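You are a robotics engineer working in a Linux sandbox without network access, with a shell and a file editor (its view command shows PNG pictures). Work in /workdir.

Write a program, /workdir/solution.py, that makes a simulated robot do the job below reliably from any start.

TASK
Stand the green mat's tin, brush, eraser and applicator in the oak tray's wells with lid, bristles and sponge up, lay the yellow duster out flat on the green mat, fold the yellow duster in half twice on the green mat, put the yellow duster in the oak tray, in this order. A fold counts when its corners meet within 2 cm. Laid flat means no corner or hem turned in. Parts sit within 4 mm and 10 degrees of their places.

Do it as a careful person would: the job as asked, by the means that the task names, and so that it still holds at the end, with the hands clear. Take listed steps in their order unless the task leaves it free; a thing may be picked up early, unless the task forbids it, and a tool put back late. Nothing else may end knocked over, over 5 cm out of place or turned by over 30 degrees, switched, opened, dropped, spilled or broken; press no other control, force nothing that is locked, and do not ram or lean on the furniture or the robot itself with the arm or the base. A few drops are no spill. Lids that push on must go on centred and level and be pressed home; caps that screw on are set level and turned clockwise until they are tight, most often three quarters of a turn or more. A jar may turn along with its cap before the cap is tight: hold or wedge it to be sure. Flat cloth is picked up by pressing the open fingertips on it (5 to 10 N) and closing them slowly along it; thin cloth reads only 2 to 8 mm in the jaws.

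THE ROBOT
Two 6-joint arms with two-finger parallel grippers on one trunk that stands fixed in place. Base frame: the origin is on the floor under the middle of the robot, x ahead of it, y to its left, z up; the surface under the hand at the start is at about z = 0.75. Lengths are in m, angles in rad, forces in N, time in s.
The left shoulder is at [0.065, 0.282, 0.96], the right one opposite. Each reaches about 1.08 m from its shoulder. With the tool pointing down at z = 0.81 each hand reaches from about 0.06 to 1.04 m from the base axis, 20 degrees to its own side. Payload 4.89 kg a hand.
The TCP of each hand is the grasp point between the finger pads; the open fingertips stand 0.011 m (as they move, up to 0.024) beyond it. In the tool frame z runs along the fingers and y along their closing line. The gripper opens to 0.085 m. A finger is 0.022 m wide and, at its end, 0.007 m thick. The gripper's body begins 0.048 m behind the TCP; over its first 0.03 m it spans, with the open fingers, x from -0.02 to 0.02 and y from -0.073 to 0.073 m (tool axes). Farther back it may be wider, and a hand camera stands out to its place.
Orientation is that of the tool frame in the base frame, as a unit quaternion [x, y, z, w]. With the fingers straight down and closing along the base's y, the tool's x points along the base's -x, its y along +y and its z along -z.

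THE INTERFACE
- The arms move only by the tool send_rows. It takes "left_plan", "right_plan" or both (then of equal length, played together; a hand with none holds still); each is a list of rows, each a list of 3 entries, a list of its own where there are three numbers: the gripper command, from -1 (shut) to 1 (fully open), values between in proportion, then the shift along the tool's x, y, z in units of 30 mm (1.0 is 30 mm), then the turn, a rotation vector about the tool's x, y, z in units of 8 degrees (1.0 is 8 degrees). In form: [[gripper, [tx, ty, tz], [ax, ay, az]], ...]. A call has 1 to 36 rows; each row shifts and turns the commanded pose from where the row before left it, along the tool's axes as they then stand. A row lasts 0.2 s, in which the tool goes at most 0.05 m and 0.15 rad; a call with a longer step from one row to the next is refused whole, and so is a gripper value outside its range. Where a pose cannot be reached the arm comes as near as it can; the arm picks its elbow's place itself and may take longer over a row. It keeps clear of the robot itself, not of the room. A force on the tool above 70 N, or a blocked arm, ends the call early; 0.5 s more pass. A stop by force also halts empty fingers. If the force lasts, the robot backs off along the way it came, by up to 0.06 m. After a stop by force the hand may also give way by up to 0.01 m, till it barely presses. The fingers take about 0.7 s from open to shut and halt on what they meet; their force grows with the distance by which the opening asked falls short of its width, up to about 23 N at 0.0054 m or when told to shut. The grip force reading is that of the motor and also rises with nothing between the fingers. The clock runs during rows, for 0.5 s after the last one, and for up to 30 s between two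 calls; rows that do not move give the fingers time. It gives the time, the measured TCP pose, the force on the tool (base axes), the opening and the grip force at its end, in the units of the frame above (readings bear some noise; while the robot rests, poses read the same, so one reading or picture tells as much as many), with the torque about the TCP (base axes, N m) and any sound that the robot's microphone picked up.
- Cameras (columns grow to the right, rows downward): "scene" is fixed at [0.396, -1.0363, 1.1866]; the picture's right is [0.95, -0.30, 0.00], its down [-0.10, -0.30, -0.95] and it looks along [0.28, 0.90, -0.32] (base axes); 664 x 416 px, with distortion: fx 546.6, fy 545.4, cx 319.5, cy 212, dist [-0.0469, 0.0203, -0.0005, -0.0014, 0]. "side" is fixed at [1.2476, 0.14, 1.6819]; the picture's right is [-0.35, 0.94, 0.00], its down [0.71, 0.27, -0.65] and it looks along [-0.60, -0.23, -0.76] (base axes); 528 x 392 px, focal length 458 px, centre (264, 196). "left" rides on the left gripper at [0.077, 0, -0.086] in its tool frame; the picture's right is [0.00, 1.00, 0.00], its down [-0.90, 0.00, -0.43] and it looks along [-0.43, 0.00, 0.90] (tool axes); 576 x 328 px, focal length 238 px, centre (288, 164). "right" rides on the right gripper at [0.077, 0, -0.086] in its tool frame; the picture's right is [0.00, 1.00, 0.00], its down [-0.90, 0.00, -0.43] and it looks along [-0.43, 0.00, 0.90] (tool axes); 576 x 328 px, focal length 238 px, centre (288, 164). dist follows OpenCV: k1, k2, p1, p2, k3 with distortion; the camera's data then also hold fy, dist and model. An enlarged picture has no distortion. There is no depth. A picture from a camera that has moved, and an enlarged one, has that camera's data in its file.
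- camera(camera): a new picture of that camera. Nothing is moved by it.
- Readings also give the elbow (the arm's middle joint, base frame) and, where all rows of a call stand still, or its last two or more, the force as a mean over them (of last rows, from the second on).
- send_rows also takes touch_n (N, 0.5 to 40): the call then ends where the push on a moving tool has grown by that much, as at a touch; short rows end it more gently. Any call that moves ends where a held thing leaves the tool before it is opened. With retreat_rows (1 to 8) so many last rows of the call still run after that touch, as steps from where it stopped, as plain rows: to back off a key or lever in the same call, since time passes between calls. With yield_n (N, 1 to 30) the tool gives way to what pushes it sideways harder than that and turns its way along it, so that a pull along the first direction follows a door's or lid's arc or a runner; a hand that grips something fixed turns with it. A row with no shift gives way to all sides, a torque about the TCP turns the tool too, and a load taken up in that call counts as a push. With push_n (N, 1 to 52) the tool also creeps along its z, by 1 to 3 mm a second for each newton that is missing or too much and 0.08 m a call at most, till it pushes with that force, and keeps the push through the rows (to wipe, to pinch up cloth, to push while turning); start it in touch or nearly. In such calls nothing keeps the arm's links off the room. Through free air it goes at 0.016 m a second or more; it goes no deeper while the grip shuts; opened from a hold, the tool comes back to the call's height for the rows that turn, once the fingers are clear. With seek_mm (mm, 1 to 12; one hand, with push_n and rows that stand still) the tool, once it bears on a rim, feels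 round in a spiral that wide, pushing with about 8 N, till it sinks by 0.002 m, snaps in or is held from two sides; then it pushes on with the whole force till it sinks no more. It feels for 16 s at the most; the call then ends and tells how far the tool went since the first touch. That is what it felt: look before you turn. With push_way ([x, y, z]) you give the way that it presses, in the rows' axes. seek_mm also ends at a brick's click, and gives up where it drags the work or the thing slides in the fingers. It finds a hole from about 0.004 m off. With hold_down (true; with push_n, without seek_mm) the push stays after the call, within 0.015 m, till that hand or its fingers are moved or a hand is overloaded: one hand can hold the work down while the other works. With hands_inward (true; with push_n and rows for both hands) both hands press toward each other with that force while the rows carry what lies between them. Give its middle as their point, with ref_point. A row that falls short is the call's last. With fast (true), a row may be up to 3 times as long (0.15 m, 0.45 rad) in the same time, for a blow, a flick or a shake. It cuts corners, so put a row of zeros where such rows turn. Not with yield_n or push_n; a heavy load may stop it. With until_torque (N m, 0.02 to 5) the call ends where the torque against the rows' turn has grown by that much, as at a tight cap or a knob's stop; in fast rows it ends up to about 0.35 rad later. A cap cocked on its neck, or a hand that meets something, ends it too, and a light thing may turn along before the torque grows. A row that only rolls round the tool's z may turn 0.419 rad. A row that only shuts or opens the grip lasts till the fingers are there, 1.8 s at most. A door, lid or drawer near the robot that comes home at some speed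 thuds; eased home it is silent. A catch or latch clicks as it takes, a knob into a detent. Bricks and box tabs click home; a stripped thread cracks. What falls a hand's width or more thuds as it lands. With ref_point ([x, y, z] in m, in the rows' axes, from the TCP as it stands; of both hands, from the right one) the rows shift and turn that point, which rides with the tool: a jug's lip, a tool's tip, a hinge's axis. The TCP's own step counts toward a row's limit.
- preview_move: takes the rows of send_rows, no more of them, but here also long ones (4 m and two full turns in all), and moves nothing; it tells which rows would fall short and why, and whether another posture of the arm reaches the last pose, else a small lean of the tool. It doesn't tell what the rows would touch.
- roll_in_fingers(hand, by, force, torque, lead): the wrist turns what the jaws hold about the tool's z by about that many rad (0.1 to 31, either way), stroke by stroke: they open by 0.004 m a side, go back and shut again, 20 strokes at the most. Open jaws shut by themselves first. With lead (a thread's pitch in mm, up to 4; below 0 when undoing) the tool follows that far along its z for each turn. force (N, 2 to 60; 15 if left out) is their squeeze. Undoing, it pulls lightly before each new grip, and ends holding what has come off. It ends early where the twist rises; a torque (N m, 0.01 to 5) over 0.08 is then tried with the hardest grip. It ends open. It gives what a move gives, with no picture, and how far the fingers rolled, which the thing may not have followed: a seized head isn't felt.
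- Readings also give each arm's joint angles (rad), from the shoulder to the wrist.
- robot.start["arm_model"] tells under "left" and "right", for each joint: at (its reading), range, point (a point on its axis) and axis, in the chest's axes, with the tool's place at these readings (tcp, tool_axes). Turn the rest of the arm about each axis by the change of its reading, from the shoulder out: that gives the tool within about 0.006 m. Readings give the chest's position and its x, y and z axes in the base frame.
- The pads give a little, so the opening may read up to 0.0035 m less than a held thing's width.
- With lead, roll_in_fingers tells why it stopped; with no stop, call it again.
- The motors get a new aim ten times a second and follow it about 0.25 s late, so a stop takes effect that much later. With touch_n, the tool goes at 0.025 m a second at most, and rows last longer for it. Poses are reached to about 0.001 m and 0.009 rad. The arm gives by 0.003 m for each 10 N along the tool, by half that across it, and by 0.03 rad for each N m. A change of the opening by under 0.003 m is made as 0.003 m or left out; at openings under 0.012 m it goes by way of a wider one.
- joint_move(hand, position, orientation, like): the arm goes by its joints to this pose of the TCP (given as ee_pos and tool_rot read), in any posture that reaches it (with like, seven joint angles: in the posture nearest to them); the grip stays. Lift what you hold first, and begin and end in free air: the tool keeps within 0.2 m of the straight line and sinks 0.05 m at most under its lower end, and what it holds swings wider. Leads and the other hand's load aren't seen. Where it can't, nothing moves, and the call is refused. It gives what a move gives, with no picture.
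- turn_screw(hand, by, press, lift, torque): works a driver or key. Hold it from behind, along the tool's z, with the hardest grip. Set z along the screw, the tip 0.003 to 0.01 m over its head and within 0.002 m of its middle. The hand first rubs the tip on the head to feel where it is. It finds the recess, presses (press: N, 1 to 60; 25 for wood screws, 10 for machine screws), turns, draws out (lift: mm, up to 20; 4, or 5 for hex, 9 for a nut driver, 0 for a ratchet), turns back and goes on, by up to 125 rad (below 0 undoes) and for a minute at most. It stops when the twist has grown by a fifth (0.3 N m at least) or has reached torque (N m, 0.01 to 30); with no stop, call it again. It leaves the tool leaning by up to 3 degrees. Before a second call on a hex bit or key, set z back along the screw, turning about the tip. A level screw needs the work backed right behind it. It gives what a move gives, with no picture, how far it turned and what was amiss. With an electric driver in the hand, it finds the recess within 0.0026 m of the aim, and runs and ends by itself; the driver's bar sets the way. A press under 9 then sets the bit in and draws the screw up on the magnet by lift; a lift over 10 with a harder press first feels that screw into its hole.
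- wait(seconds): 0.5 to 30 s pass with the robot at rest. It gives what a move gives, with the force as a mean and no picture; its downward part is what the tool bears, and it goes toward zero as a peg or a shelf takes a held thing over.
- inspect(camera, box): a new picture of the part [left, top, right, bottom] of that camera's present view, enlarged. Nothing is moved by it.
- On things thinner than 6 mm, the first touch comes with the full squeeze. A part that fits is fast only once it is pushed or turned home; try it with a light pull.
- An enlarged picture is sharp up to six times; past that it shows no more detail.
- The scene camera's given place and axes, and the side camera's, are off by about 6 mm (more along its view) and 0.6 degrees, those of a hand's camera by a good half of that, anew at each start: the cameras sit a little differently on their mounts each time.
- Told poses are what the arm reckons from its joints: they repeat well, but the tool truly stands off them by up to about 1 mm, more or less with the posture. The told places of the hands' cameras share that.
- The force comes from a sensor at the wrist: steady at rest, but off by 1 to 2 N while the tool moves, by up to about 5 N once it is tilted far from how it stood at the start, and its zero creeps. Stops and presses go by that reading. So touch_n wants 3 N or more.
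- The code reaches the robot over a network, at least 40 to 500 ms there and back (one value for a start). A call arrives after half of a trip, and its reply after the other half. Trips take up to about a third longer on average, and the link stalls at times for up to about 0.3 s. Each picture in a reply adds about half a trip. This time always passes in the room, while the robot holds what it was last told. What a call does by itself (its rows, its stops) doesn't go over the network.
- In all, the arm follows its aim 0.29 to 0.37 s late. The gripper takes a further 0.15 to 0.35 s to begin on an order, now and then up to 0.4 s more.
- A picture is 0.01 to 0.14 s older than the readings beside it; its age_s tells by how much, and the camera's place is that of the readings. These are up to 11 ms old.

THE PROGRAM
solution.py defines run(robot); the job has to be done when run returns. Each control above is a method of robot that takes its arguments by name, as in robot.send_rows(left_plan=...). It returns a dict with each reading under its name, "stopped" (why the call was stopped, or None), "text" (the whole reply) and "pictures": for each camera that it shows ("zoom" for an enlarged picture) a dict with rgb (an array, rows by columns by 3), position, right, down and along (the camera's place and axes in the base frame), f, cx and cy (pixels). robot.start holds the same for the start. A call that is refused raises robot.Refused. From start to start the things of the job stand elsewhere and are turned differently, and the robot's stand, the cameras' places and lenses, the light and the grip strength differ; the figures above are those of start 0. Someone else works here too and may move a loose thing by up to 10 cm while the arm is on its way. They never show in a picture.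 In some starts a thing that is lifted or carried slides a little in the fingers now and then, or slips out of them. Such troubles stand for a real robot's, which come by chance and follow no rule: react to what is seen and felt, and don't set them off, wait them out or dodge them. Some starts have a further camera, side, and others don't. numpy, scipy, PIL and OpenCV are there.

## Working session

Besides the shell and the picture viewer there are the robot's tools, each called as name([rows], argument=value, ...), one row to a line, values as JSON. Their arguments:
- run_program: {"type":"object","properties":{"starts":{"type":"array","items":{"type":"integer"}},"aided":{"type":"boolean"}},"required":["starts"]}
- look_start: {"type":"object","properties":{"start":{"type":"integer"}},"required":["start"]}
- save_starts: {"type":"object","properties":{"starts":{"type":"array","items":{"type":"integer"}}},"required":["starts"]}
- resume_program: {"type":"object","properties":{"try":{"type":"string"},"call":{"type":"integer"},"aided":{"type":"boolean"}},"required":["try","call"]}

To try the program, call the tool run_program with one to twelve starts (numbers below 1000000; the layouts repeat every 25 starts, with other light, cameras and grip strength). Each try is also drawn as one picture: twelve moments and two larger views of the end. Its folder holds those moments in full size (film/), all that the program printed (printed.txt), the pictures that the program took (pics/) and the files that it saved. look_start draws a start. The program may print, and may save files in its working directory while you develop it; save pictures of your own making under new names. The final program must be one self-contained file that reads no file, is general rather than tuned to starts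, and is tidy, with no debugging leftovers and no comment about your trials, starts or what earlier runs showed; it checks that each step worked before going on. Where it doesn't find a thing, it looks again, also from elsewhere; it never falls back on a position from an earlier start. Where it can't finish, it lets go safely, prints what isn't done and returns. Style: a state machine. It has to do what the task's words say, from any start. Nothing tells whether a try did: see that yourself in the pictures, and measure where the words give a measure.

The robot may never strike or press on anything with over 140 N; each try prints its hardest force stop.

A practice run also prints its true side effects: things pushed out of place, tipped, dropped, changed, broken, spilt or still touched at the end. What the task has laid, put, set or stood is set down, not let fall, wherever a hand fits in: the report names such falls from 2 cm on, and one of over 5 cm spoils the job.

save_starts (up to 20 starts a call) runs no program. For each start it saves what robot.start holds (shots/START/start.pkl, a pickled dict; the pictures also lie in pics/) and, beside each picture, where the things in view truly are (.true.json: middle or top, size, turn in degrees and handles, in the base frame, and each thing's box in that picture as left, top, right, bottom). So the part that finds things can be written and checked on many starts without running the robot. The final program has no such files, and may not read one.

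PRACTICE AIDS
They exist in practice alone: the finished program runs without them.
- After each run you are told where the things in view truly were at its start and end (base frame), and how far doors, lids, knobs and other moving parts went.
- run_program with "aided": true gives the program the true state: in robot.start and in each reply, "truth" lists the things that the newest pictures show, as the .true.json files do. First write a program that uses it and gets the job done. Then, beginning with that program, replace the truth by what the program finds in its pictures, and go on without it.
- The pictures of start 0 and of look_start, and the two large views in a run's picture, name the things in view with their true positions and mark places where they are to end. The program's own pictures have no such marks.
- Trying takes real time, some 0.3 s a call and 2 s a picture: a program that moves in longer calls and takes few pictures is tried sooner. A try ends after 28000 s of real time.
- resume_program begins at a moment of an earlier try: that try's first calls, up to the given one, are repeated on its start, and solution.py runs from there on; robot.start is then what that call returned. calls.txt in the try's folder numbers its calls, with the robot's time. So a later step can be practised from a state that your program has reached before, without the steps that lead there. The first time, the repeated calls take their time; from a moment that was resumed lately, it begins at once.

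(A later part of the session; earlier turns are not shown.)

```bash
cd /workdir/dev; cat p8_duster.py
```

```text
from p7_cloth import *  # build: drop


# ---------------------------------------------------------------- laying out and folding the duster

# How far along the lay, how high and how far leant the fingertips go, from the laid cloth's middle.
DIAGONAL_LAY = ((0.12, 1.14, 0.0), (0.24, 1.02, 0.0), (0.24, 0.961, 0.0), (0.03, 0.797, 0.0), (0.0, 0.769, 0.0))
HEM_LAY = ((0.188, 1.05, 0.2), (0.188, 1.036, 0.2), (0.135, 1.007, 0.3), (-0.078, 0.800, 0.6), (-0.1215, 0.7746, 0.7))
FOLD_LAY = ((-0.128, 0.926, -0.1), (-0.128, 0.901, -0.1), (-0.080, 0.8765, -0.2), (0.033, 0.789, -0.5), (0.064, 0.7746, -0.7))
# The first fold's held end as it is lifted: how far forward, to the left, up and leant.
FLAG_LIFT = ((0.01, -0.03, 0.08, 0.5), (0.02, -0.07, 0.14, 0.35), (0.02, -0.08, 0.16, 0.25))
# The strip's held end: how far ahead of the end that rests, how high, and how far the right hand leans.
END_LAY = ((-0.06, 0.31, 0.4), (-0.15, 0.30, 0.4), (-0.15, 0.225, 0.4), (0.06, 0.22, 0.4),
           (0.125, 0.122, 0.4), (0.096, 0.108, 0.5), (0.056, 0.082, 0.6))
END_RETURN = ((0.022, 0.045, 0.7), (0.004, 0.018, 0.7))
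SKEW = 0.3                  # of the right hand's clamp from the strip's length
TRAIL = 0.07                # from the fingers that draw the folded duster to the point about which it swings
# How far past the compartment's middle and how high the fingertips draw it.
TRAY_LAY = ((-0.23, 0.779), (-0.135, 0.807), (-0.06, 0.807), (0.0, 0.802), (0.05, 0.785), (0.06, 0.776))


def lay_keys(frame, lay):
    return [(*frame.out((s, 0.0)), z, frame.angle, lean) for s, z, lean in lay]


def nearer_hand(xy):
    return min(HANDS, key=lambda hand: apart(xy, SHOULDER[hand][:2]))


class Duster(Hands):
    """Spreads the duster, folds it twice and takes it to the tray."""

    def __init__(self, rig, eyes, kit):
        super().__init__(rig, eyes, kit)
        self.place = None           # where it was last seen or laid
        self.outline = None
        self.floor = None           # a chart of the mat
        self.room = None            # and how far each of its cells is from what stands there

    # ---- looking

    def search(self):
        """Looks over the table for the duster, from one place after the other."""
        for spot in self.kit.mat.out([(-0.1, 0.45), (-0.1, -0.05), (-0.05, 0.2), (-0.1, -0.4), (-0.1, 0.7)]):
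            pictures = self.eyes.overview({nearer_hand(spot): spot - (0.08, 0.0)})
            blob = spot_duster(pictures, self.kit.tray, spot, 0.5, MAT_Z, 0.004)
            if blob:
                return blob.centre
        raise Setback("the duster was not found")

    def see(self, half, angle=0.0):
        """Looks straight down on the duster, expected within `half` of its last place; gives its outline."""
        blob = None
        for _ in range(4):
            if self.place is None:
                self.place = self.search()
            hand, z = nearer_hand(self.place), max(MAT_Z, min(FLOOR_Z, self.kit.level(self.place))) + 0.002
            yaws = [angle + SIDE[hand] * quarter * math.pi / 2 for quarter in (0, 1, -1)]
            picture = self.eyes.peer(hand, at(self.place, z), 0.03 + 2.3 * half, half, yaws)
            blob = spot_duster([picture], self.kit.tray, self.place, half + 0.08, z)
            self.place = blob.centre if blob else None
            if blob and blob.whole:
                break
            half = min(0.22, half + 0.04)
        if not blob:
            raise Setback("the duster was not found")
        self.outline = Outline(blob)
        return self.outline

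    def square(self, side, angle, slack):
        """The frame, size and corners of the outline if it is a square with about this side, else None."""
        frame, size, corners = self.outline.box(angle)
        note("box", frame.centre, math.degrees(frame.angle), size * 1000, "corners", (np.abs(corners) - size / 2) * 1000, "fill", self.outline.area / size.prod()); truth(self.rig, "box")  # dbg
        if (np.abs(size - side).max() < slack and (size / 2 - np.abs(corners)).max() < 0.004 + slack
                and abs(self.outline.area / size.prod() - 1) < 0.04):
            return frame, size, frame.out(corners)
        return None

    def on_mat(self, points):
        return MAT.beyond(self.kit.mat.into(points)).max() < 0

    # ---- choosing places

    def chart_mat(self):
        """Notes how much room there is on the mat; the tray is given twice the berth of other things."""
        mat = self.kit.mat
        pictures = self.eyes.overview({"left": mat.out((-0.2, 0.12)), "right": mat.out((-0.2, -0.23))})
        self.floor = chart = Chart(pictures, mat.out((0.0, -0.1)), 0.32, MAT_Z, 0.004)
        free = cv2.morphologyEx(np.uint8(chart.green | chart.yellow | ~chart.seen), cv2.MORPH_CLOSE, chart.disc(0.008))
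        taken = (free == 0) & (MAT.beyond(mat.into(chart.xy)) < -0.012)
        self.room = np.minimum(ndimage.distance_transform_edt(~taken) * chart.cell, TRAY.beyond(self.kit.tray.into(chart.xy)) / 2)

    def leftmost(self, size, x, angle, margin):
        """The frame farthest to the left on the mat, at this x and angle, that has room for a rectangle, or None."""
        mat, rim = self.kit.mat, Shape(size, MAT_Z, blunt=0.0).edge[::3, :2]
        inside = np.vstack([rim * share for share in (1.0, 0.75, 0.5, 0.25)])
        for y in np.arange(0.1, -0.25, -0.005):
            frame = Frame(mat.out((x, y)), mat.angle + angle)
            points = frame.out(inside)
            local = mat.into(points)
            if local[:, 1].min() > 0.02 - MAT.size[1] / 2 and self.floor.value(self.room, points[local[:, 0] > -0.27]).min() > margin:
                return frame
        return None

    def best_place(self, frames, cost=lambda frame: 0.0):
        frames = [frame for frame in frames if frame]
        if not frames:
            raise Setback("there is no room for the duster on the mat")
        return min(frames, key=cost)

    def flat_place(self, next_pinch, overhang):
        """Where both hands can lay the duster flat, and then pinch it `next_pinch` beyond its middle."""
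        mat, pair = self.kit.mat, Pair(HEM / 2 - INSET, {hand: -math.pi / 2 for hand in HANDS})

        def cost(frame):
            strain = max(strain for key in lay_keys(frame, HEM_LAY)[1::3] for _, strain in pair.poses(*key).values())
            lean = max(pinch_pose(hand, frame.out((next_pinch, SIDE[hand] * pair.half)), frame.angle + math.pi / 2, MAT_Z, 0.04)[1]
                       for hand in HANDS)
            cramped = max(0.0, 0.55 - frame.out((HEM_LAY[-1][0], pair.half))[0])
            return (3 * strain ** 6 + lean + 20 * cramped + 0.3 * abs(frame.angle - mat.angle)
                    + 1.5 * abs(mat.into(frame.centre)[0] + 0.045))

        return self.best_place([self.leftmost((HEM, HEM), x + HEM / 2 * along(angle).sum() + 0.028 - MAT.size[0] / 2, angle, 0.025)
                                for angle in np.radians(np.arange(0, 41, 5)) for x in np.arange(-overhang, 0.05, 0.02)], cost)

    # ---- spreading

    def free_to_pinch(self, xy):
        local = self.kit.tray.into(xy)
        return TRAY.beyond(local) > 0.035 or np.abs(local - COMPARTMENT).max() < 0.055

    def pick_up(self, by_tip):
        """Pinches the duster by its sharpest tip, or else well inside its outline; gives the hand."""
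        outline = self.see(0.17)
        tips = [tip for tip in outline.corners(0.012, 2.0).values() if self.free_to_pinch(tip.point)
                and self.kit.mat.into(tip.point)[0] > -MAT.size[0] / 2 - 0.02
                and apart(tip.point, SHOULDER[nearer_hand(tip.point)][:2]) < 0.95]
        if by_tip and tips:
            tip = min(tips, key=lambda corner: corner.angle)
            tries, yaw = [(tip.point + tip.inward * inside, gap) for _, inside, gap in PINCHES[:2]], heading(tip.inward)
        else:
            chart, depth = outline.blob.chart, ndimage.distance_transform_edt(outline.blob.mask)
            inner = chart.xy[::5, ::5][depth[::5, ::5] > min(30, 0.7 * depth.max())]
            tries, yaw = [(min(inner, key=lambda xy: xy[0] + (not self.free_to_pinch(xy))), 0.05)], 0.0
        place = tries[0][0]
        hand = "left" if apart(place, SHOULDER["left"][:2]) < 0.88 else nearer_hand(place)
        note("pick", hand, place, yaw); truth(self.rig, "heap")  # dbg
        self.pinch({hand: tries}, {hand: yaw + math.pi * (abs(wrap(yaw - heading(outward(hand, place)))) > 2.6)})
        return hand

    def lay_diagonal(self, holder):
        """Gets two opposite corners into the hands and lays the duster down as a triangle."""
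        mat = self.kit.mat
        angle, twists = mat.angle + 0.38, {hand: -SIDE[hand] * math.pi / 2 for hand in HANDS}
        frame = Frame(mat.out((-0.185, 0.035)) - 0.19 * across(along(angle)), angle)
        keys = lay_keys(frame, DIAGONAL_LAY)
        for _ in range(4):
            length = self.take_lowest(holder, mat.out((np.clip(0.76 - mat.centre[0], -0.11, 0.1), 0.04)))
            note("length", length)  # dbg
            self.shift([OTHER[holder]], 0.04 * UP)
            self.move({hand: [pose] for hand, (pose, _) in Pair(max(0.1, length / 2 - 0.02), twists).poses(*keys[0]).items()})
            self.holding(*HANDS)
            if length > 0.335:
                break
            self.rig.fingers([holder], [0.04])
            holder = OTHER[holder]
            self.eyes.travel({holder: self.rig.aim[holder]})
        else:
            raise Setback("no two opposite corners of the duster could be taken")
        pair = Pair(length / 2 - 0.02, twists)
        self.stretch(pair, min(0.19, length / 2 + 0.007), keys[0], 0.005)
        truth(self.rig, "stretched")  # dbg
        self.sweep(pair, keys, 0.015)
        self.place = frame.out((0.08, 0.0))
        self.rig.fingers(HANDS, [0.025])
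        self.move({h: [(self.rig.aim[h][0] + at(SIDE[h] * 0.03 * frame.axes[1], rise), self.rig.aim[h][1]) for rise in (0.01, 0.06)]
                   for h in HANDS}, 0.015)

    def twists(self, grips, angle, frame):
        """Each hand's yaw from the held hem's heading: one that its wrist allows throughout, camera on the high side."""
        def demerit(hand, twist):
            pose, lean = pinch_pose(hand, grips[hand], angle + twist, MAT_Z, 0.04)
            pair = Pair(HEM / 2 - INSET, {h: twist for h in HANDS})
            rolls = [posture(hand, *pose)[1]] + [posture(hand, *pair.poses(*key)[hand][0])[1] for key in lay_keys(frame, HEM_LAY)]
            return 10 * (max(np.abs(np.unwrap(rolls))) > MAX_ROLL) - pose[1][2, 0] + 0.02 * max(np.abs(rolls))
        return {hand: min((-math.pi / 2, math.pi / 2), key=lambda twist: demerit(hand, twist)) for hand in HANDS}

    def lift_and_lay(self, twists, drift, slack, frame, lay):
        """Lifts the cloth that both hands have pinched, takes up the slack between them and lays it down in a frame."""
        left, right = (self.tips(hand)[:2] for hand in HANDS)
        pair, middle, keys = Pair(apart(left, right) / 2 + 0.001, twists), (left + right) / 2, lay_keys(frame, lay)
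        angle, top = frame.angle + wrap(heading(-across(left - right)) - frame.angle), keys[0][2] + 0.015
        self.sweep(pair, [(*middle, MAT_Z + 0.04, angle, 0.0), (*(middle + drift), MAT_Z + 0.6 * (top - MAT_Z), angle, 0.0),
                          (*(middle + drift), top, angle, 0.0), (*keys[0][:2], top, *keys[0][3:]), keys[0]], 0.025)
        if slack > 0.004:
            self.stretch(pair, pair.half + slack / 2, keys[0], 0.0015)
        self.rig.robot.wait(seconds=1)
        truth(self.rig, "hang")  # dbg
        self.sweep(pair, keys, 0.015)
        self.place = frame.centre

    def best_hem(self):
        """The best hem that both hands can pinch, or None."""
        options = []
        for hem in self.outline.hems():
            grips = [hem.spot(hand, *PINCHES[0][:2]) for hand in HANDS]
            lean = max(pinch_pose(hand, xy, hem.angle + math.pi / 2, MAT_Z, 0.04)[1] for hand, xy in zip(HANDS, grips))
            note("hem", hem.flaw, hem.length, lean, *grips, hem.inward)  # dbg
            if lean < 0.6 and all(self.free_to_pinch(xy) and self.kit.mat.into(xy)[0] > -0.24 for xy in grips):
                options.append((hem.flaw + 0.02 * lean + 0.012 * hem.inward[0], hem))
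        return min(options, key=lambda option: option[0])[1] if options else None

    def lay_by_hem(self, hem):
        """Lays the duster out by a hem: flat on the mat by a clean far one, else so that the far one is in reach next."""
        clean = hem.flaw < 0.025 and hem.inward @ along(hem.angle) < 0 and self.outline.area > 0.7 * HEM ** 2
        frame = self.flat_place(0.0, 0.0) if clean else self.flat_place(HEM / 2 - 0.02, 0.1)
        note("lay", clean, self.kit.mat.into(frame.centre), math.degrees(frame.angle), hem.length)  # dbg
        tries = {hand: [(hem.spot(hand, aside, inside), gap) for aside, inside, gap in PINCHES[not clean and corner.angle > 1.2:]]
                 for hand, corner in hem.corners.items()}
        angle = frame.angle + wrap(hem.angle - frame.angle)
        twists = self.twists({hand: tries[hand][0][0] for hand in HANDS}, angle, frame)
        self.pinch(tries, {hand: angle + twists[hand] for hand in HANDS})
        self.lift_and_lay(twists, hem.inward * 0.09, min(0.03, HEM - hem.length), frame, HEM_LAY)
        self.slide_out({hand: frame.axes[0] for hand in HANDS})
        return frame.angle

    def smooth(self, corner, inward):
        """Lays a curled corner down with a slanting stroke outward."""
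        hand = nearer_hand(corner)
        ahead = heading(outward(hand, corner))
        self.stroke(hand, ahead + wrap(heading(inward) - ahead, math.pi),
                    [at(corner + inside * inward, height) for inside, height in ((0.04, 0.028), (0.02, 0.009), (0.01, 0.004))])

    # ---- folding

    def fold_across(self, corners):
        """Lifts the flat duster by the middles of its side hems, so that it hangs in two halves, and lays it down.

        The strip then runs away from the robot, and the left hand keeps hold of its near end; gives its heading.
        """
        right, left = corners[:2].mean(0), corners[2:].mean(0)
        inset = 0.012 * unit(left - right)
        x = max(-0.04, 0.73 - self.kit.mat.centre[0])
        strip = self.best_place(self.leftmost((HEM, HEM / 2), x, angle, 0.04) for angle in (-0.2, 0.0, -0.4))
        note("strip", self.kit.mat.into(strip.centre), strip.angle)  # dbg
        self.pinch({"right": [(right + inset, 0.04)], "left": [(left - inset, 0.04)]}, dict.fromkeys(HANDS, heading(-inset)))
        self.lift_and_lay(dict.fromkeys(HANDS, -math.pi / 2), 0.0, 0.0, Frame(strip.centre, strip.angle + math.pi / 2), FOLD_LAY)
        self.slide_out({"right": -strip.axes[1]})
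        truth(self.rig, "strip")  # dbg
        return strip.angle

    def take_double_corner(self, angle):
        """Lifts the first fold's held end until the two corners beside it hang free, and clamps these."""
        rig, held = self.rig, Frame(self.tips("left")[:2], angle)
        lift = [leant("left", at(held.out((x, y)), MAT_Z + z), angle, -lean * held.axes[1])[0] for x, y, z, lean in FLAG_LIFT]
        clamp = at(held.out(np.add(FLAG_LIFT[-1][:2], (-0.024, 0.005))), MAT_Z + FLAG_LIFT[-1][2] - 0.11)
        before, rot = self.reach_under(clamp, angle, 0.08, 0.5)
        aside = at(-0.12 * held.axes[1], 0.12)
        rig.play(rig.route({"right": [(rig.aim["right"][0] + aside, rig.aim["right"][1]), (before + aside, rot),
                                      (before + 0.06 * UP, rot), (before, rot)]}), {"right": [OPEN]})
        self.move({"left": lift + lift[-1:] * 3}, 0.015)
        note("flag", self.tips("left"), clamp); self.eyes.look("right"); truth(rig, "flag")  # dbg
        self.move({"right": [self.reach_under(clamp, angle, 0.0, 0.5)] * 2}, 0.02)
        rig.fingers(["right"], [0.0])
        note("clamp", self.tips("right"), rig.gap("right")); self.eyes.look("right"); truth(rig, "clamp")  # dbg
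        self.holding(*HANDS)

    def carry_end(self, end, width, keys):
        """Moves the strip's held end through keys, which count from the frame of the end that rests."""
        ways = {hand: [] for hand in HANDS}
        for forward, height, lean in keys:
            left = at(end.out((forward + 0.012, min(0.132 - width / 2, width / 2 - 0.012))), MAT_Z + height)
            right = at(end.out((forward + 0.026, 0.009 - width / 2)), MAT_Z + height)
            ways["left"].append(leant("left", left, end.angle, -0.7 * end.axes[1])[0])
            ways["right"].append(leant("right", right, end.angle + math.pi / 2 - SKEW, lean * along(end.angle - SKEW))[0])
        self.move(ways, 0.015)
        self.holding(*HANDS)

    def resting_end(self, end):
        """The frame and the width of the strip's end that lies on the mat, near the frame `end`."""
        z = MAT_Z + 0.003
        blob = spot_duster([self.eyes.look("left", at(end.centre, z), 0.11)], self.kit.tray, end.centre, 0.16, z)
        corners = [corner.point for corner in Outline(blob).corners(0.02, 2.2).values()] if blob else []
        expected = end.out([(0.0, -HEM / 4), (0.0, HEM / 4)])
        right, left = (min([*corners, end.centre], key=lambda corner: apart(corner, place)) for place in expected)
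        note("resting", right, left, end.into(right) * 1000, end.into(left) * 1000, apart(right, left))  # dbg
        if max(apart(right, expected[0]), apart(left, expected[1])) > 0.045 or abs(apart(right, left) - HEM / 2) > 0.02:
            raise Setback("the strip's end did not come to lie straight")
        return Frame((right + left) / 2, heading(-across(left - right))), apart(right, left)

    def fold_along(self):
        """Lifts the strip, combs its free end over the table's edge, lays half of it down and brings the held end back."""
        spot = self.best_place([self.leftmost((HEM / 2 + 0.04, HEM / 2), -0.1, 0.0, 0.045)])
        end = Frame(spot.out((-HEM / 4, 0.0)), spot.angle)
        self.carry_end(end, HEM / 2, END_LAY[:2])
        self.rig.robot.wait(seconds=1)
        truth(self.rig, "hang")  # dbg
        self.carry_end(end, HEM / 2, END_LAY[2:])
        self.place = spot.centre
        truth(self.rig, "hover")  # dbg
        end, width = self.resting_end(end)
        self.carry_end(end, width, END_RETURN)
        note("down", self.tips("left"), self.tips("right")); truth(self.rig, "down")  # dbg
        self.slide_out({"left": -end.axes[1], "right": along(end.angle - SKEW)})
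        self.place = end.out((HEM / 4, 0.0))
        self.draw_taut(end.out((0.0, -width / 2)), end.angle)

    def draw_taut(self, corner, angle):
        """Draws the second fold's slack out of the top layer until it shows beyond the corner that rests under it."""
        for strokes in range(5):
            self.see(0.11, angle)
            stack, size, _ = self.outline.box(angle)
            beyond = -(Frame(corner, stack.angle).into(self.outline.line) @ (1, 0))[
                np.linalg.norm(self.outline.line - corner, axis=1) < 0.035].min(initial=1.0)
            note("taut", strokes, beyond * 1000, size * 1000); truth(self.rig, "taut")  # dbg
            if beyond > 0.004:
                return
            if strokes < 4:
                place = stack.out((0.033, 0.022) - size / 2)
                self.stroke("right", stack.angle - math.pi / 2, [at(place + 0.01 * stack.axes[0], 0.035), at(place, 0.005)],
                            -0.007 * stack.axes[0])
        raise Setback("the second fold's corners do not meet")

    # ---- putting away

    def sled_way(self, stack, size, aside):
        """The places and headings by which the stack's fold, held `aside` from its middle, is drawn into the tray."""
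        lane = Frame(self.kit.tray.out(COMPARTMENT), self.kit.tray.angle + math.pi / 2)
        start = stack.out((size[0] / 2 - BITE - TRAIL, 0.0))
        ahead = lane.into(start)[1] / -(stack.axes[0] @ lane.axes[1])
        bend, straight = start + ahead * stack.axes[0], lane.out((-0.195, 0.0))
        ease = bend - min(ahead, 1.3 * apart(bend, straight)) * stack.axes[0]
        trail = [(start, stack.axes[0])]
        trail += [((1 - t) ** 2 * ease + 2 * t * (1 - t) * bend + t * t * straight, unit((1 - t) * (bend - ease) + t * (straight - bend)))
                  for t in np.linspace(0, 1, 9)]
        trail += [(lane.out((s - TRAIL, 0.0)), lane.axes[0]) for s, _ in TRAY_LAY[2:]]
        tips = [xy + TRAIL * way + aside * across(way) for xy, way in trail]
        return [(at(tip, np.interp(lane.into(tip)[0], *zip(*TRAY_LAY))), heading(way)) for tip, (_, way) in zip(tips, trail)]

    def put_away(self, stack, size):
        """Pinches the stack by its second fold and draws it into the tray, low enough that it never hangs."""
        def towing(hand, twist, aside):
            return zip(*[squarely(hand, tip, angle + twist) for tip, angle in self.sled_way(stack, size, aside)])

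        def demerit(hand, twist):
            poses, strains = towing(hand, twist, 0.0)
            rolls = np.unwrap([posture(hand, *pose)[1] for pose in poses])
            camera = min((p + rot @ CAMERA_AT)[2] for p, rot in poses[-4:])
            return (10 * (np.abs(rolls).max() > MAX_ROLL) + max(strains) + 10 * max(0.0, 0.865 - camera)
                    + pinch_pose(hand, fold, stack.angle + twist, MAT_Z, 0.04)[1] / 2)

        fold = stack.out((size[0] / 2, 0.0))
        hand, twist = min(((hand, twist) for hand in HANDS for twist in (-math.pi / 2, math.pi / 2)), key=lambda way: demerit(*way))
        self.pinch_fold(hand, fold, -stack.axes[0], stack.angle + twist)
        poses, _ = towing(hand, twist, stack.into(self.tips(hand)[:2])[1])
        note("sled", hand, twist, demerit(hand, twist), stack.into(self.tips(hand)[:2]))  # dbg
        truth(self.rig, "pinched")  # dbg
        self.place = None
        self.move({hand: poses}, 0.012)
        truth(self.rig, "in")  # dbg
        self.holding(hand)
        self.rig.fingers([hand], [0.02])
        self.shift([hand], *[at(0.005 * self.kit.tray.axes[1], rise) for rise in (0.03, 0.08)])
        self.place = self.kit.tray.out(COMPARTMENT)

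    def let_go(self):
        """Sets down on the mat whatever the hands hold of the duster, and opens them."""
        rig, mat = self.rig, self.kit.mat
        holders = sorted(filter(self.holds, HANDS), key=lambda hand: -self.tips(hand)[2])
        if holders and self.tips(holders[0])[2] > MAT_Z + 0.07:
            hand = holders[0]
            rig.fingers([OTHER[hand]], [0.04])
            self.eyes.travel({hand: rig.aim[hand]})
            yaw, top = heading(outward(hand, mat.centre)), at(self.tips(hand), max(1.18, self.tips(hand)[2]))
            way = [top] + [at(mat.out(xy), z) for xy, z in (((-0.02, -0.08), 1.18), ((-0.02, -0.08), 1.05), ((-0.17, -0.03), MAT_Z + 0.02))]
            rig.go(hand, *[leant(hand, tip, yaw, np.zeros(2))[0] for tip in way], step=0.025)
            self.place = mat.out((-0.07, -0.06))
        elif holders:
            rig.play(rig.route({h: [(rig.aim[h][0] - max(0.0, self.tips(h)[2] - MAT_Z - 0.015) * UP, rig.aim[h][1])] for h in holders},
                               0.01), touch_n=5)
        rig.fingers(HANDS, [0.04])
        rig.play(rig.route({hand: [(rig.aim[hand][0] + 0.06 * UP, rig.aim[hand][1])] for hand in HANDS}, 0.02))
```

```bash
cd /workdir/dev; cat p4_eyes.py p5_kit.py
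```

```text
from p3_shapes import *  # build: drop


# ---------------------------------------------------------------- looking

SIGHT = 0.20                # between the fingers and the clearest line of sight of a hand's camera
TRAVEL_Z = 0.90
REST = {h: (np.array([0.42, 0.42 * SIDE[h], 1.08]), tool()) for h in HANDS}


def viewpoint(hand, target, distance, yaws):
    """A pose that looks at the target from above, as nearly straight down as the arm's reach allows."""
    way = outward(hand, target)
    for slant in np.arange(0.0, 1.0, 0.03):
        tilt = turn(at(-across(way), 0) * slant)
        for yaw in yaws:
            rot = tilt @ tool(yaw, -SIGHT * along(yaw))
            p = target + tilt @ UP * distance - rot @ CAMERA_AT
            if reachable(hand, p, rot):
                return p, rot
    raise Setback("a place is too far off to look at")


class Eyes:
    """Takes the hands' cameras where they are needed and keeps what is known of them."""

    def __init__(self, rig):
        self.rig = rig
        self.error = {h: np.zeros(6) for h in HANDS}
        self.balance = {h: white_balance(np.float32(rig.robot.start["pictures"][h]["rgb"])) for h in HANDS}

    def travel(self, goals, gap=None):
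        """Moves hands to their goals by way of a safe height; a hand without a goal goes to rest."""
        rig = self.rig
        ends = {hand: goals.get(hand, REST[hand]) for hand in HANDS}
        for _ in range(2):
            starts, ways = {}, {}
            for hand, (q, end) in ends.items():
                p, rot = rig.aim[hand]
                if hand in goals or apart(p, q) > 0.01:
                    starts[hand] = [(at(p, max(p[2], TRAVEL_Z)), rot)]
                    if ends[hand] is REST[hand] and apart(p, rig.aim[OTHER[hand]][0]) < 0.35:
                        starts[hand].append((starts[hand][0][0] + (0.0, 0.12 * SIDE[hand], 0.0), rot))
                    ways[hand] = [(at(q, max(q[2], TRAVEL_Z)), end), (q, end), (q, end)]
            stopped = rig.play(rig.route(starts)) or rig.play(rig.route(ways), None if gap is None else dict.fromkeys(goals, [gap]))
            if not stopped and all(apart(rig.pose(hand)[0], q) < 0.015 for hand, (q, _) in ends.items()):
                return
        raise Setback(f"an arm did not get where it was to go: {stopped}")

    def rest(self):
        self.travel(REST, OPEN)

    def look(self, hand, target=None, half=None):
        """A picture from where the hand is, enlarged to `half` round the target if that is given."""
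        if target is None:
            data = self.rig.robot.camera(camera=hand)["pictures"][hand]
        else:
            lens = self.rig.robot.start["pictures"][hand]
            p, rot = self.rig.pose(hand)
            local = (rot.T @ (target - p) - CAMERA_AT) @ CAMERA_AXES
            size = np.array(lens["rgb"].shape[1::-1], float)
            span = size * min(1.0, 2 * lens["f"] * half / local[2] / size[1])
            corner = np.clip([lens["cx"], lens["cy"]] + lens["f"] * local[:2] / local[2] - span / 2, 0, size - span)
            box = [int(v) for v in (*corner, *(corner + span))]
            data = self.rig.robot.inspect(camera=hand, box=box)["pictures"]["zoom"]
        return Picture(data, self.error[hand], self.balance[hand], self.rig.gap(hand))

    def peer(self, hand, target, distance, half, yaws=None):
        """Goes over the target and takes an enlarged picture of it."""
        ahead = heading(outward(hand, target))
        yaws = yaws or [ahead + SIDE[hand] * swing for swing in (0.0, 0.8, 1.6, 2.2)]
        self.travel({hand: viewpoint(hand, target, distance, yaws)}, OPEN)
        return self.look(hand, target, half)

    def overview(self, spots):
        """Wide pictures of the table from over each hand's spot."""
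        self.travel({hand: (at(xy, 1.16), reaching(hand, at(xy, 1.16), 0.0)) for hand, xy in spots.items()}, OPEN)
        return [self.look(hand) for hand in spots]

    def calibrate(self, hand, tray):
        """Fits how the hand's camera sits on its mount from views all round the wells; gives the tray."""
        wells = at(tray.out((-0.09, 0.0)), BLOCK_Z)
        ahead = heading(outward(hand, wells))
        pictures = []
        for swing, distance, aside in ((-2.2, 0.22, 0), (0, 0.26, -0.13), (0, 0.26, 0.13), (1, 0.36, 0), (2.2, 0.22, 0)):
            spot = wells + at(across(along(ahead)), 0) * aside
            self.travel({hand: viewpoint(hand, spot, distance, [ahead + swing])}, OPEN)
            pictures.append(self.look(hand, wells, 0.1))
        tray, error, share = fit_tray(pictures, tray, 0.012, np.zeros(6))
        note("calibrate", hand, tray.centre * 1000, tray.angle, error * 1000, share)  # dbg
        if share < 0.3:
            raise Setback("the tray's wells are not where they seemed")
        self.error[hand] = error
        return tray
from p4_eyes import *  # build: drop


# ---------------------------------------------------------------- stowing the kit

class Grip:
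    """A hand's hold on an item: the tool's yaw from the item's heading, and the TCP's height over its foot."""

    def __init__(self, hand, item, twist, width):
        self.hand, self.item, self.twist, self.width = hand, item, twist, width
        self.rise = item.tips + fingertip(width)

    def pose(self, frame, foot):
        return at(frame.centre, foot + self.rise), tool(frame.angle + self.twist)

    def opening(self):
        return min(OPEN, self.width + 0.011)


class Kit:
    """Finds the tin, brush, eraser and applicator and stands them in their wells."""

    def __init__(self, rig, eyes, mat, tray):
        self.rig, self.eyes, self.mat, self.tray = rig, eyes, mat, tray
        self.calibrated = set()
        self.stowed = set()
        self.places = {}            # likely frames of each item that is not in its well, the best first
        self.ground = None

    def well(self, name):
        well = ITEMS[name].well
        return Frame(self.tray.out(well.centre), self.tray.angle + well.angle)

    def level(self, xy):
        """The height of the table, the mat or the tray at this place."""
        local = self.tray.into(xy)
        if TRAY.beyond(local) < 0:
            return BLOCK_Z if local[0] < BLOCK_END else FLOOR_Z
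        return MAT_Z if MAT.beyond(self.mat.into(xy)) < 0.003 else TABLE_Z

    def wells_middle(self):
        return at(self.tray.out((-0.09, 0.0)), BLOCK_Z)

    def survey(self, shift=(0.0, 0.0)):
        """Looks over the mat's near side and notes where the tray and the loose items seem to be."""
        middle = self.mat.out((-0.13, 0.18)) + shift
        pictures = self.eyes.overview({"left": middle + (-0.02, 0.02)})
        tray = spot_tray(pictures)
        if tray and apart(tray.out((-0.09, 0.0)), self.wells_middle()[:2]) > 0.008:
            self.tray = tray
        self.ground = Chart(pictures, middle, np.array([0.3, 0.42]), MAT_Z + 0.01, 0.004)
        for name in ITEMS.keys() - self.stowed:
            shape = ITEMS[name].shape
            chart = Chart(pictures, middle, np.array([0.3, 0.42]), shape.z, 0.002)
            ranked = [(score - 5 * max(0.0, MAT.beyond(self.mat.into(frame.centre)) - 0.01)
                       - 0.2 * (TRAY.beyond(self.tray.into(frame.centre)) < 0), frame)
                      for score, frame in shape.matches(chart, 0.008, 12)]
            self.places[name] = [frame for score, frame in sorted(ranked, key=lambda m: -m[0])[:3] if score > 0.3]

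    def measure(self, hand, name, near, foot=MAT_Z):
        """Looks straight down on an item; gives its exact frame and the picture, or None for the frame."""
        shape = ITEMS[name].shape
        z = shape.z + foot - MAT_Z
        for _ in range(3):
            picture = self.eyes.peer(hand, at(near, z), 0.22, shape.size[0] / 2 + 0.035)
            found = shape.matches(Chart([picture], near, 0.1, z, 0.001), 0.005, 4)
            if not found or found[0][0] < 0.55:
                break
            edge = shape.edge + [0, 0, foot - MAT_Z, 0, 0]
            frame, rise, share = fit_edges([picture], [found[0][1]], edge, shape.contrast, [0.0], 0.02)
            note("measure", name, hand, found[0][0], frame.centre * 1000, math.degrees(frame.angle), rise * 1000, share)  # dbg
            if apart(frame.centre, near) > 0.012:
                near = frame.centre
            elif share > 0.55 and abs(rise[0]) < 0.02:
                return frame, picture
            else:
                break
        return None, picture

    def hand_for(self, name, place):
        def strain(hand):
            return max(posture(hand, at(xy, 0.82), tool())[0] for xy in (place, self.well(name).centre))
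        return "left" if strain("left") < max(MAX_SPAN - 0.02, strain("right")) else "right"

    def calibrate(self, hand):
        if hand not in self.calibrated:
            self.tray = self.eyes.calibrate(hand, self.tray)
            self.calibrated.add(hand)

    def refit_tray(self, hand):
        self.calibrate(hand)
        picture = self.eyes.peer(hand, self.wells_middle(), 0.22, 0.1)
        tray, _, share = fit_tray([picture], self.tray, 0.012)
        note("tray", hand, tray.centre * 1000, tray.angle, share)  # dbg
        if share < 0.2:
            raise Setback("the tray is not where it was")
        self.tray = tray

    def choose_grip(self, hand, name, frame, picture):
        """The grip that leaves the fingers most room, and the frames of the item before and after."""
        item, well = ITEMS[name], self.well(name)
        chart = Chart([picture], frame.centre, 0.08, MAT_Z + 0.02, 0.001)
        clutter = chart.seen & ~chart.bare & (item.shape.beyond(frame.into(chart.xy)) > 0.004)
        room = ndimage.distance_transform_edt(~clutter) * chart.cell
        grip = Grip(hand, item, 0.0, item.shape.size[-1])
        pads = np.array([(x, side * (grip.opening() / 2 + y))
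                         for x in (-0.011, 0, 0.011) for y in (0.002, 0.01) for side in (-1, 1)])

        def roll(angle):
            return abs(wrap(angle - heading(outward(hand, frame.centre))))

        def merit(angle):
            return min(0.006, chart.value(room, Frame(frame.centre, angle).out(pads)).min()) - 0.0005 * roll(angle)

        steps = 18 if item.shape.round else 2
        start = max(frame.angle + np.arange(steps) * 2 * math.pi / steps, key=merit)
        square = self.tray.angle if item.shape.round else well.angle
        end = min((square, square + math.pi), key=lambda angle: abs(wrap(angle - start)) + roll(angle))
        return grip, Frame(frame.centre, start), Frame(well.centre, end)

    def holding(self, grip):
        return abs(self.rig.gap(grip.hand) + 0.001 - grip.width) < 0.0045

    def still_there(self, hand, item, frame, foot):
        """Whether the item is seen at its place from close over it."""
        top = at(frame.centre, foot + item.height)
        picture = self.eyes.look(hand, top, item.shape.size[0] / 2 + 0.02)
        seeming = picture.ground(picture.pixels(at(frame.centre, foot)), top[2])[:2] - frame.centre
        found = item.shape.matches(Chart([picture], top, 0.08, top[2], 0.001), 0.005, 12, seeming)
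        note("before taking", [(s, (f.centre - frame.centre) * 1000) for s, f in found[:1]])  # dbg
        slack = 0.005 + 0.1 * item.shape.size[0]
        return any(score > 0.45 and apart(match.centre, frame.centre) < slack for score, match in found)

    def take(self, grip, frame, foot):
        rig, hand = self.rig, grip.hand
        top = foot + grip.item.height - grip.item.tips
        self.eyes.travel({hand: grip.pose(frame, top + 0.03)}, grip.opening())
        if not self.still_there(hand, grip.item, frame, foot):
            raise Setback("it has been moved")
        rig.settle(hand, grip.pose(frame, top + 0.01))
        if self.lower(grip, foot, 0.004, 6) > foot + 0.003:
            raise Setback("the fingers met something on the way down")
        rig.fingers([hand], [0.0, 0.0])
        note("took", rig.gap(hand), rig.force(hand))  # dbg
        if not self.holding(grip):
            self.let_go(grip)
            raise Setback("the fingers did not close on it")

    def carry(self, name, grip, start, goal):
        """Carries the item no higher than the things along its way demand."""
        way = np.linspace(start.centre, goal.centre, 30)
        others = [(other, self.well(other)) for other in self.stowed]
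        others += [(other, frames[0]) for other, frames in self.places.items()
                   if frames and other != name and other not in self.stowed]
        margin = max(grip.item.shape.size[0] / 2, grip.width / 2 + 0.01) + 0.012
        z = max([BLOCK_Z + 0.006] + [FLOOR_Z + ITEMS[other].height for other, frame in others
                            if ITEMS[other].shape.beyond(frame.into(way)).min() < margin]) + 0.013
        stopped = self.rig.go(grip.hand, *[grip.pose(start, z)] * 3, grip.pose(goal, z), step=0.02)
        note("carried", z, stopped, self.rig.gap(grip.hand))  # dbg
        if not self.holding(grip):
            raise Setback("it slipped out of the fingers")
        if stopped:
            self.rig.go(grip.hand, (self.rig.aim[grip.hand][0] + 0.02 * UP, self.rig.aim[grip.hand][1]),
                        grip.pose(goal, z + 0.02), step=0.02)

    def lower(self, grip, foot, step=0.0015, touch_n=4):
        """Lowers the hand until it bears on something; gives the height of the item's foot."""
        p, rot = self.rig.aim[grip.hand]
        drop = self.rig.pose(grip.hand)[0][2] - grip.rise - foot
        self.rig.go(grip.hand, (p - drop * UP, rot), step=step, touch_n=touch_n)
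        return self.rig.pose(grip.hand)[0][2] - grip.rise

    def let_go(self, grip):
        rig, hand = self.rig, grip.hand
        rig.fingers([hand], [max(rig.gap(hand), grip.width) + 0.008] * 2)
        p, rot = rig.aim[hand]
        rig.go(hand, (p + 0.06 * UP, rot), step=0.015)

    def set_aside(self, name, grip, start):
        """Stands the item on the nearest free part of the mat."""
        room = ndimage.distance_transform_edt(self.ground.green) * self.ground.cell
        need = max(grip.item.shape.size[0] / 2 + 0.012, grip.width / 2 + 0.02)
        cost = np.linalg.norm(self.ground.xy - start.centre, axis=-1) + 30 * np.maximum(0, need - room)
        spot = Frame(self.ground.place(np.unravel_index(cost.argmin(), cost.shape)), start.angle)
        self.carry(name, grip, start, spot)
        self.lower(grip, MAT_Z - 0.025)
        self.let_go(grip)

    def insert(self, grip, goal):
        """Lowers the item into its well, feeling for it if it lands on the rim; tells whether it is in."""
        rig, hand = self.rig, grip.hand
        picture = self.eyes.look(hand)  # dbg
        tray, _, share = fit_tray([picture], self.tray, 0.006)  # dbg
        note("hover tray", (tray.out(grip.item.well.centre) - goal.centre) * 1000, share)  # dbg
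        rig.settle(hand, grip.pose(goal, BLOCK_Z + 0.012))
        first = foot = self.lower(grip, FLOOR_Z - 0.003)
        note("lowered", foot, rig.force(hand), (rig.pose(hand)[0][:2] - goal.centre) * 1000)  # dbg
        if foot > FLOOR_Z + 0.002:
            feel = {"seek_mm": 3} if foot > BLOCK_Z - 0.004 else {"yield_n": 1.5}
            rig.play({hand: [rig.aim[hand]] * 8}, push_n=7, **feel)
            foot = rig.pose(hand)[0][2] - grip.rise
            note("sought", feel, foot, rig.reply["stopped"], (rig.pose(hand)[0][:2] - goal.centre) * 1000)  # dbg
        return foot < BLOCK_Z - 0.006 or foot < first - 0.007

    def seated(self, hand, name):
        """Whether the item is seen to stand in its well, the right way up."""
        shape = ITEMS[name].shape
        z = shape.z + FLOOR_Z - MAT_Z
        picture = self.eyes.peer(hand, at(self.well(name).centre, z), 0.22, 0.09)
        tray, _, share = fit_tray([picture], self.tray, 0.012)
        self.tray = tray if share > 0.15 else self.tray
        well = self.well(name)
        frame, rise, share = fit_edges([picture], [well], shape.edge + [0, 0, FLOOR_Z - MAT_Z, 0, 0],
                                       shape.contrast, [0.0], 0.02)
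        chart = Chart([picture], well.centre, 0.06, z, 0.001)
        filled = getattr(chart, shape.colour)[shape.beyond(well.into(chart.xy)) < -0.002].mean()
        note("seated", name, (frame.centre - well.centre) * 1000, np.array(rise) * 1000, share, filled)  # dbg
        return filled > 0.6 and share > 0.5 and apart(frame.centre, well.centre) < 0.003 and abs(rise[0]) < 0.008

    def stow(self, name):
        """One try at taking an item from where it stands to its well."""
        for place in self.places[name]:
            hand = self.hand_for(name, place.centre)
            if place is self.places[name][0] or hand not in self.calibrated:
                self.refit_tray(hand)
            outside = MAT.beyond(self.mat.into(place.centre))
            foot = (TABLE_Z if outside > 0.003 else MAT_Z) + ITEMS[name].stand
            frame, picture = self.measure(hand, name, place.centre, foot)
            if frame:
                break
        else:
            raise Setback("it was not found")
        grip, start, goal = self.choose_grip(hand, name, frame, picture)
        self.take(grip, start, foot)
        if MAT.beyond(self.mat.into(start.centre)) > -0.006:
            self.set_aside(name, grip, start)
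            raise Setback("it had to be stood level on the mat first")
        self.carry(name, grip, start, goal)
        if not self.insert(grip, goal):
            grip.rise += min(0.015, self.rig.pose(hand)[0][2] - grip.rise - FLOOR_Z)
            self.set_aside(name, grip, goal)
            raise Setback("it did not go into its well")
        self.let_go(grip)
        if not self.seated(hand, name):
            raise Setback("it does not stand in its well")
        self.stowed.add(name)
```

```bash
cd /workdir/dev; cat dbg.py; cat build.py; nproc; free -g | head -2
```

```text
import json, time, numpy as np, cv2, os
class Spy:
    """logs calls"""
    def __init__(s,robot):
        s._r=robot; s.start=robot.start; s.Refused=robot.Refused; s.n=0; s.f=open('log.txt','w'); s.truth={}; s.t0=time.time(); s._note(robot.start); s.time=robot.start.get('time',0)
    def _note(s,r):
        for t in r.get('truth',[]) or []:
            if 'centre' in t: s.truth[t['name']]=t
        s.time=r.get('time',getattr(s,'time',0))
    def __getattr__(s,name):
        fn=getattr(s._r,name)
        def call(**kw):
            s.n+=1; t=time.time()
            r=fn(**kw); s._note(r)
            short={k:(len(v) if k.endswith('_plan') else v) for k,v in kw.items()}
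            keys=[k for k in r if k not in('text','truth','pictures') and not any(x in k for x in('elbow','chest','allow','torque','tool_rot','angles'))]
            s.f.write(f'{s.n} {name} {short} real={time.time()-t:.1f} '+' '.join(f'{k}={r[k]}' for k in keys)+'\n'); s.f.flush()
            return r
        return call
    def thing(s,name):
        return next(t for n,t in s.truth.items() if name in n)
def cl(rig,tag,cam='side'):
    r=rig.robot.camera(camera=cam); t=rig.robot.thing('duster')
    print('%s [call %d t=%.0f]'%(tag,rig.robot.n,rig.robot.time), t['own_corners'],t['lies_open'],t['top_z'],'gaps',rig.gap('left'),rig.gap('right'))
    return np.array(t['own_corners'])
SPY=[None]
_init=Spy.__init__
def _reg(s,robot): _init(s,robot); SPY[0]=s
Spy.__init__=_reg
def _fmt(v):
    if isinstance(v,(float,np.floating)): return '%.4g'%v if abs(v)<100 else '%.1f'%v
    if isinstance(v,(np.ndarray,list,tuple)): return '['+' '.join(_fmt(x) for x in v)+']'
    return str(v)
def note(*a):
    s=SPY[0]; line=(f'{s.n} t={s.time:.0f} ' if s else '')+' '.join(_fmt(v) for v in a)
    if s: open('notes.txt','a').write(line+'\n')
    else: print(line)
def truth(rig,tag):
    sp=rig.robot
    if not any('duster' in n for n in sp.truth): return
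    r=sp.camera(camera='scene'); t=sp.thing('duster'); C=np.array(t['own_corners'])
    d=lambda i,j:np.linalg.norm(C[i]-C[j])*1000
    note('   TRUTH',tag,np.round(C*1000).astype(int).tolist(),'open',t['lies_open'],'top',t['top_z'],'d01 12 23 30 02 13',[int(round(d(*k))) for k in((0,1),(1,2),(2,3),(3,0),(0,2),(1,3))])
    return C
import sys,glob,re
final='final' in sys.argv
out=''
for f in sorted(glob.glob('/workdir/dev/p[0-9]*.py')):
    if 'p9' in f and len(sys.argv)>1 and not final: f='/workdir/dev/'+sys.argv[1]
    lines=[l for l in open(f) if '# build: drop' not in l and not(final and '# dbg' in l)]
    out+='\n\n'+''.join(lines).strip('\n')+'\n'
out=out.lstrip('\n')
if not final: out='import sys; sys.path.insert(0,"/workdir/dev")\nfrom dbg import *\n'+out
open('/workdir/solution.py','w').write(out); compile(out,'solution.py','exec'); print(len(out.splitlines()),'lines')
2
               total        used        free      shared  buff/cache   available
Mem:               3           0           3           0           0           3
```

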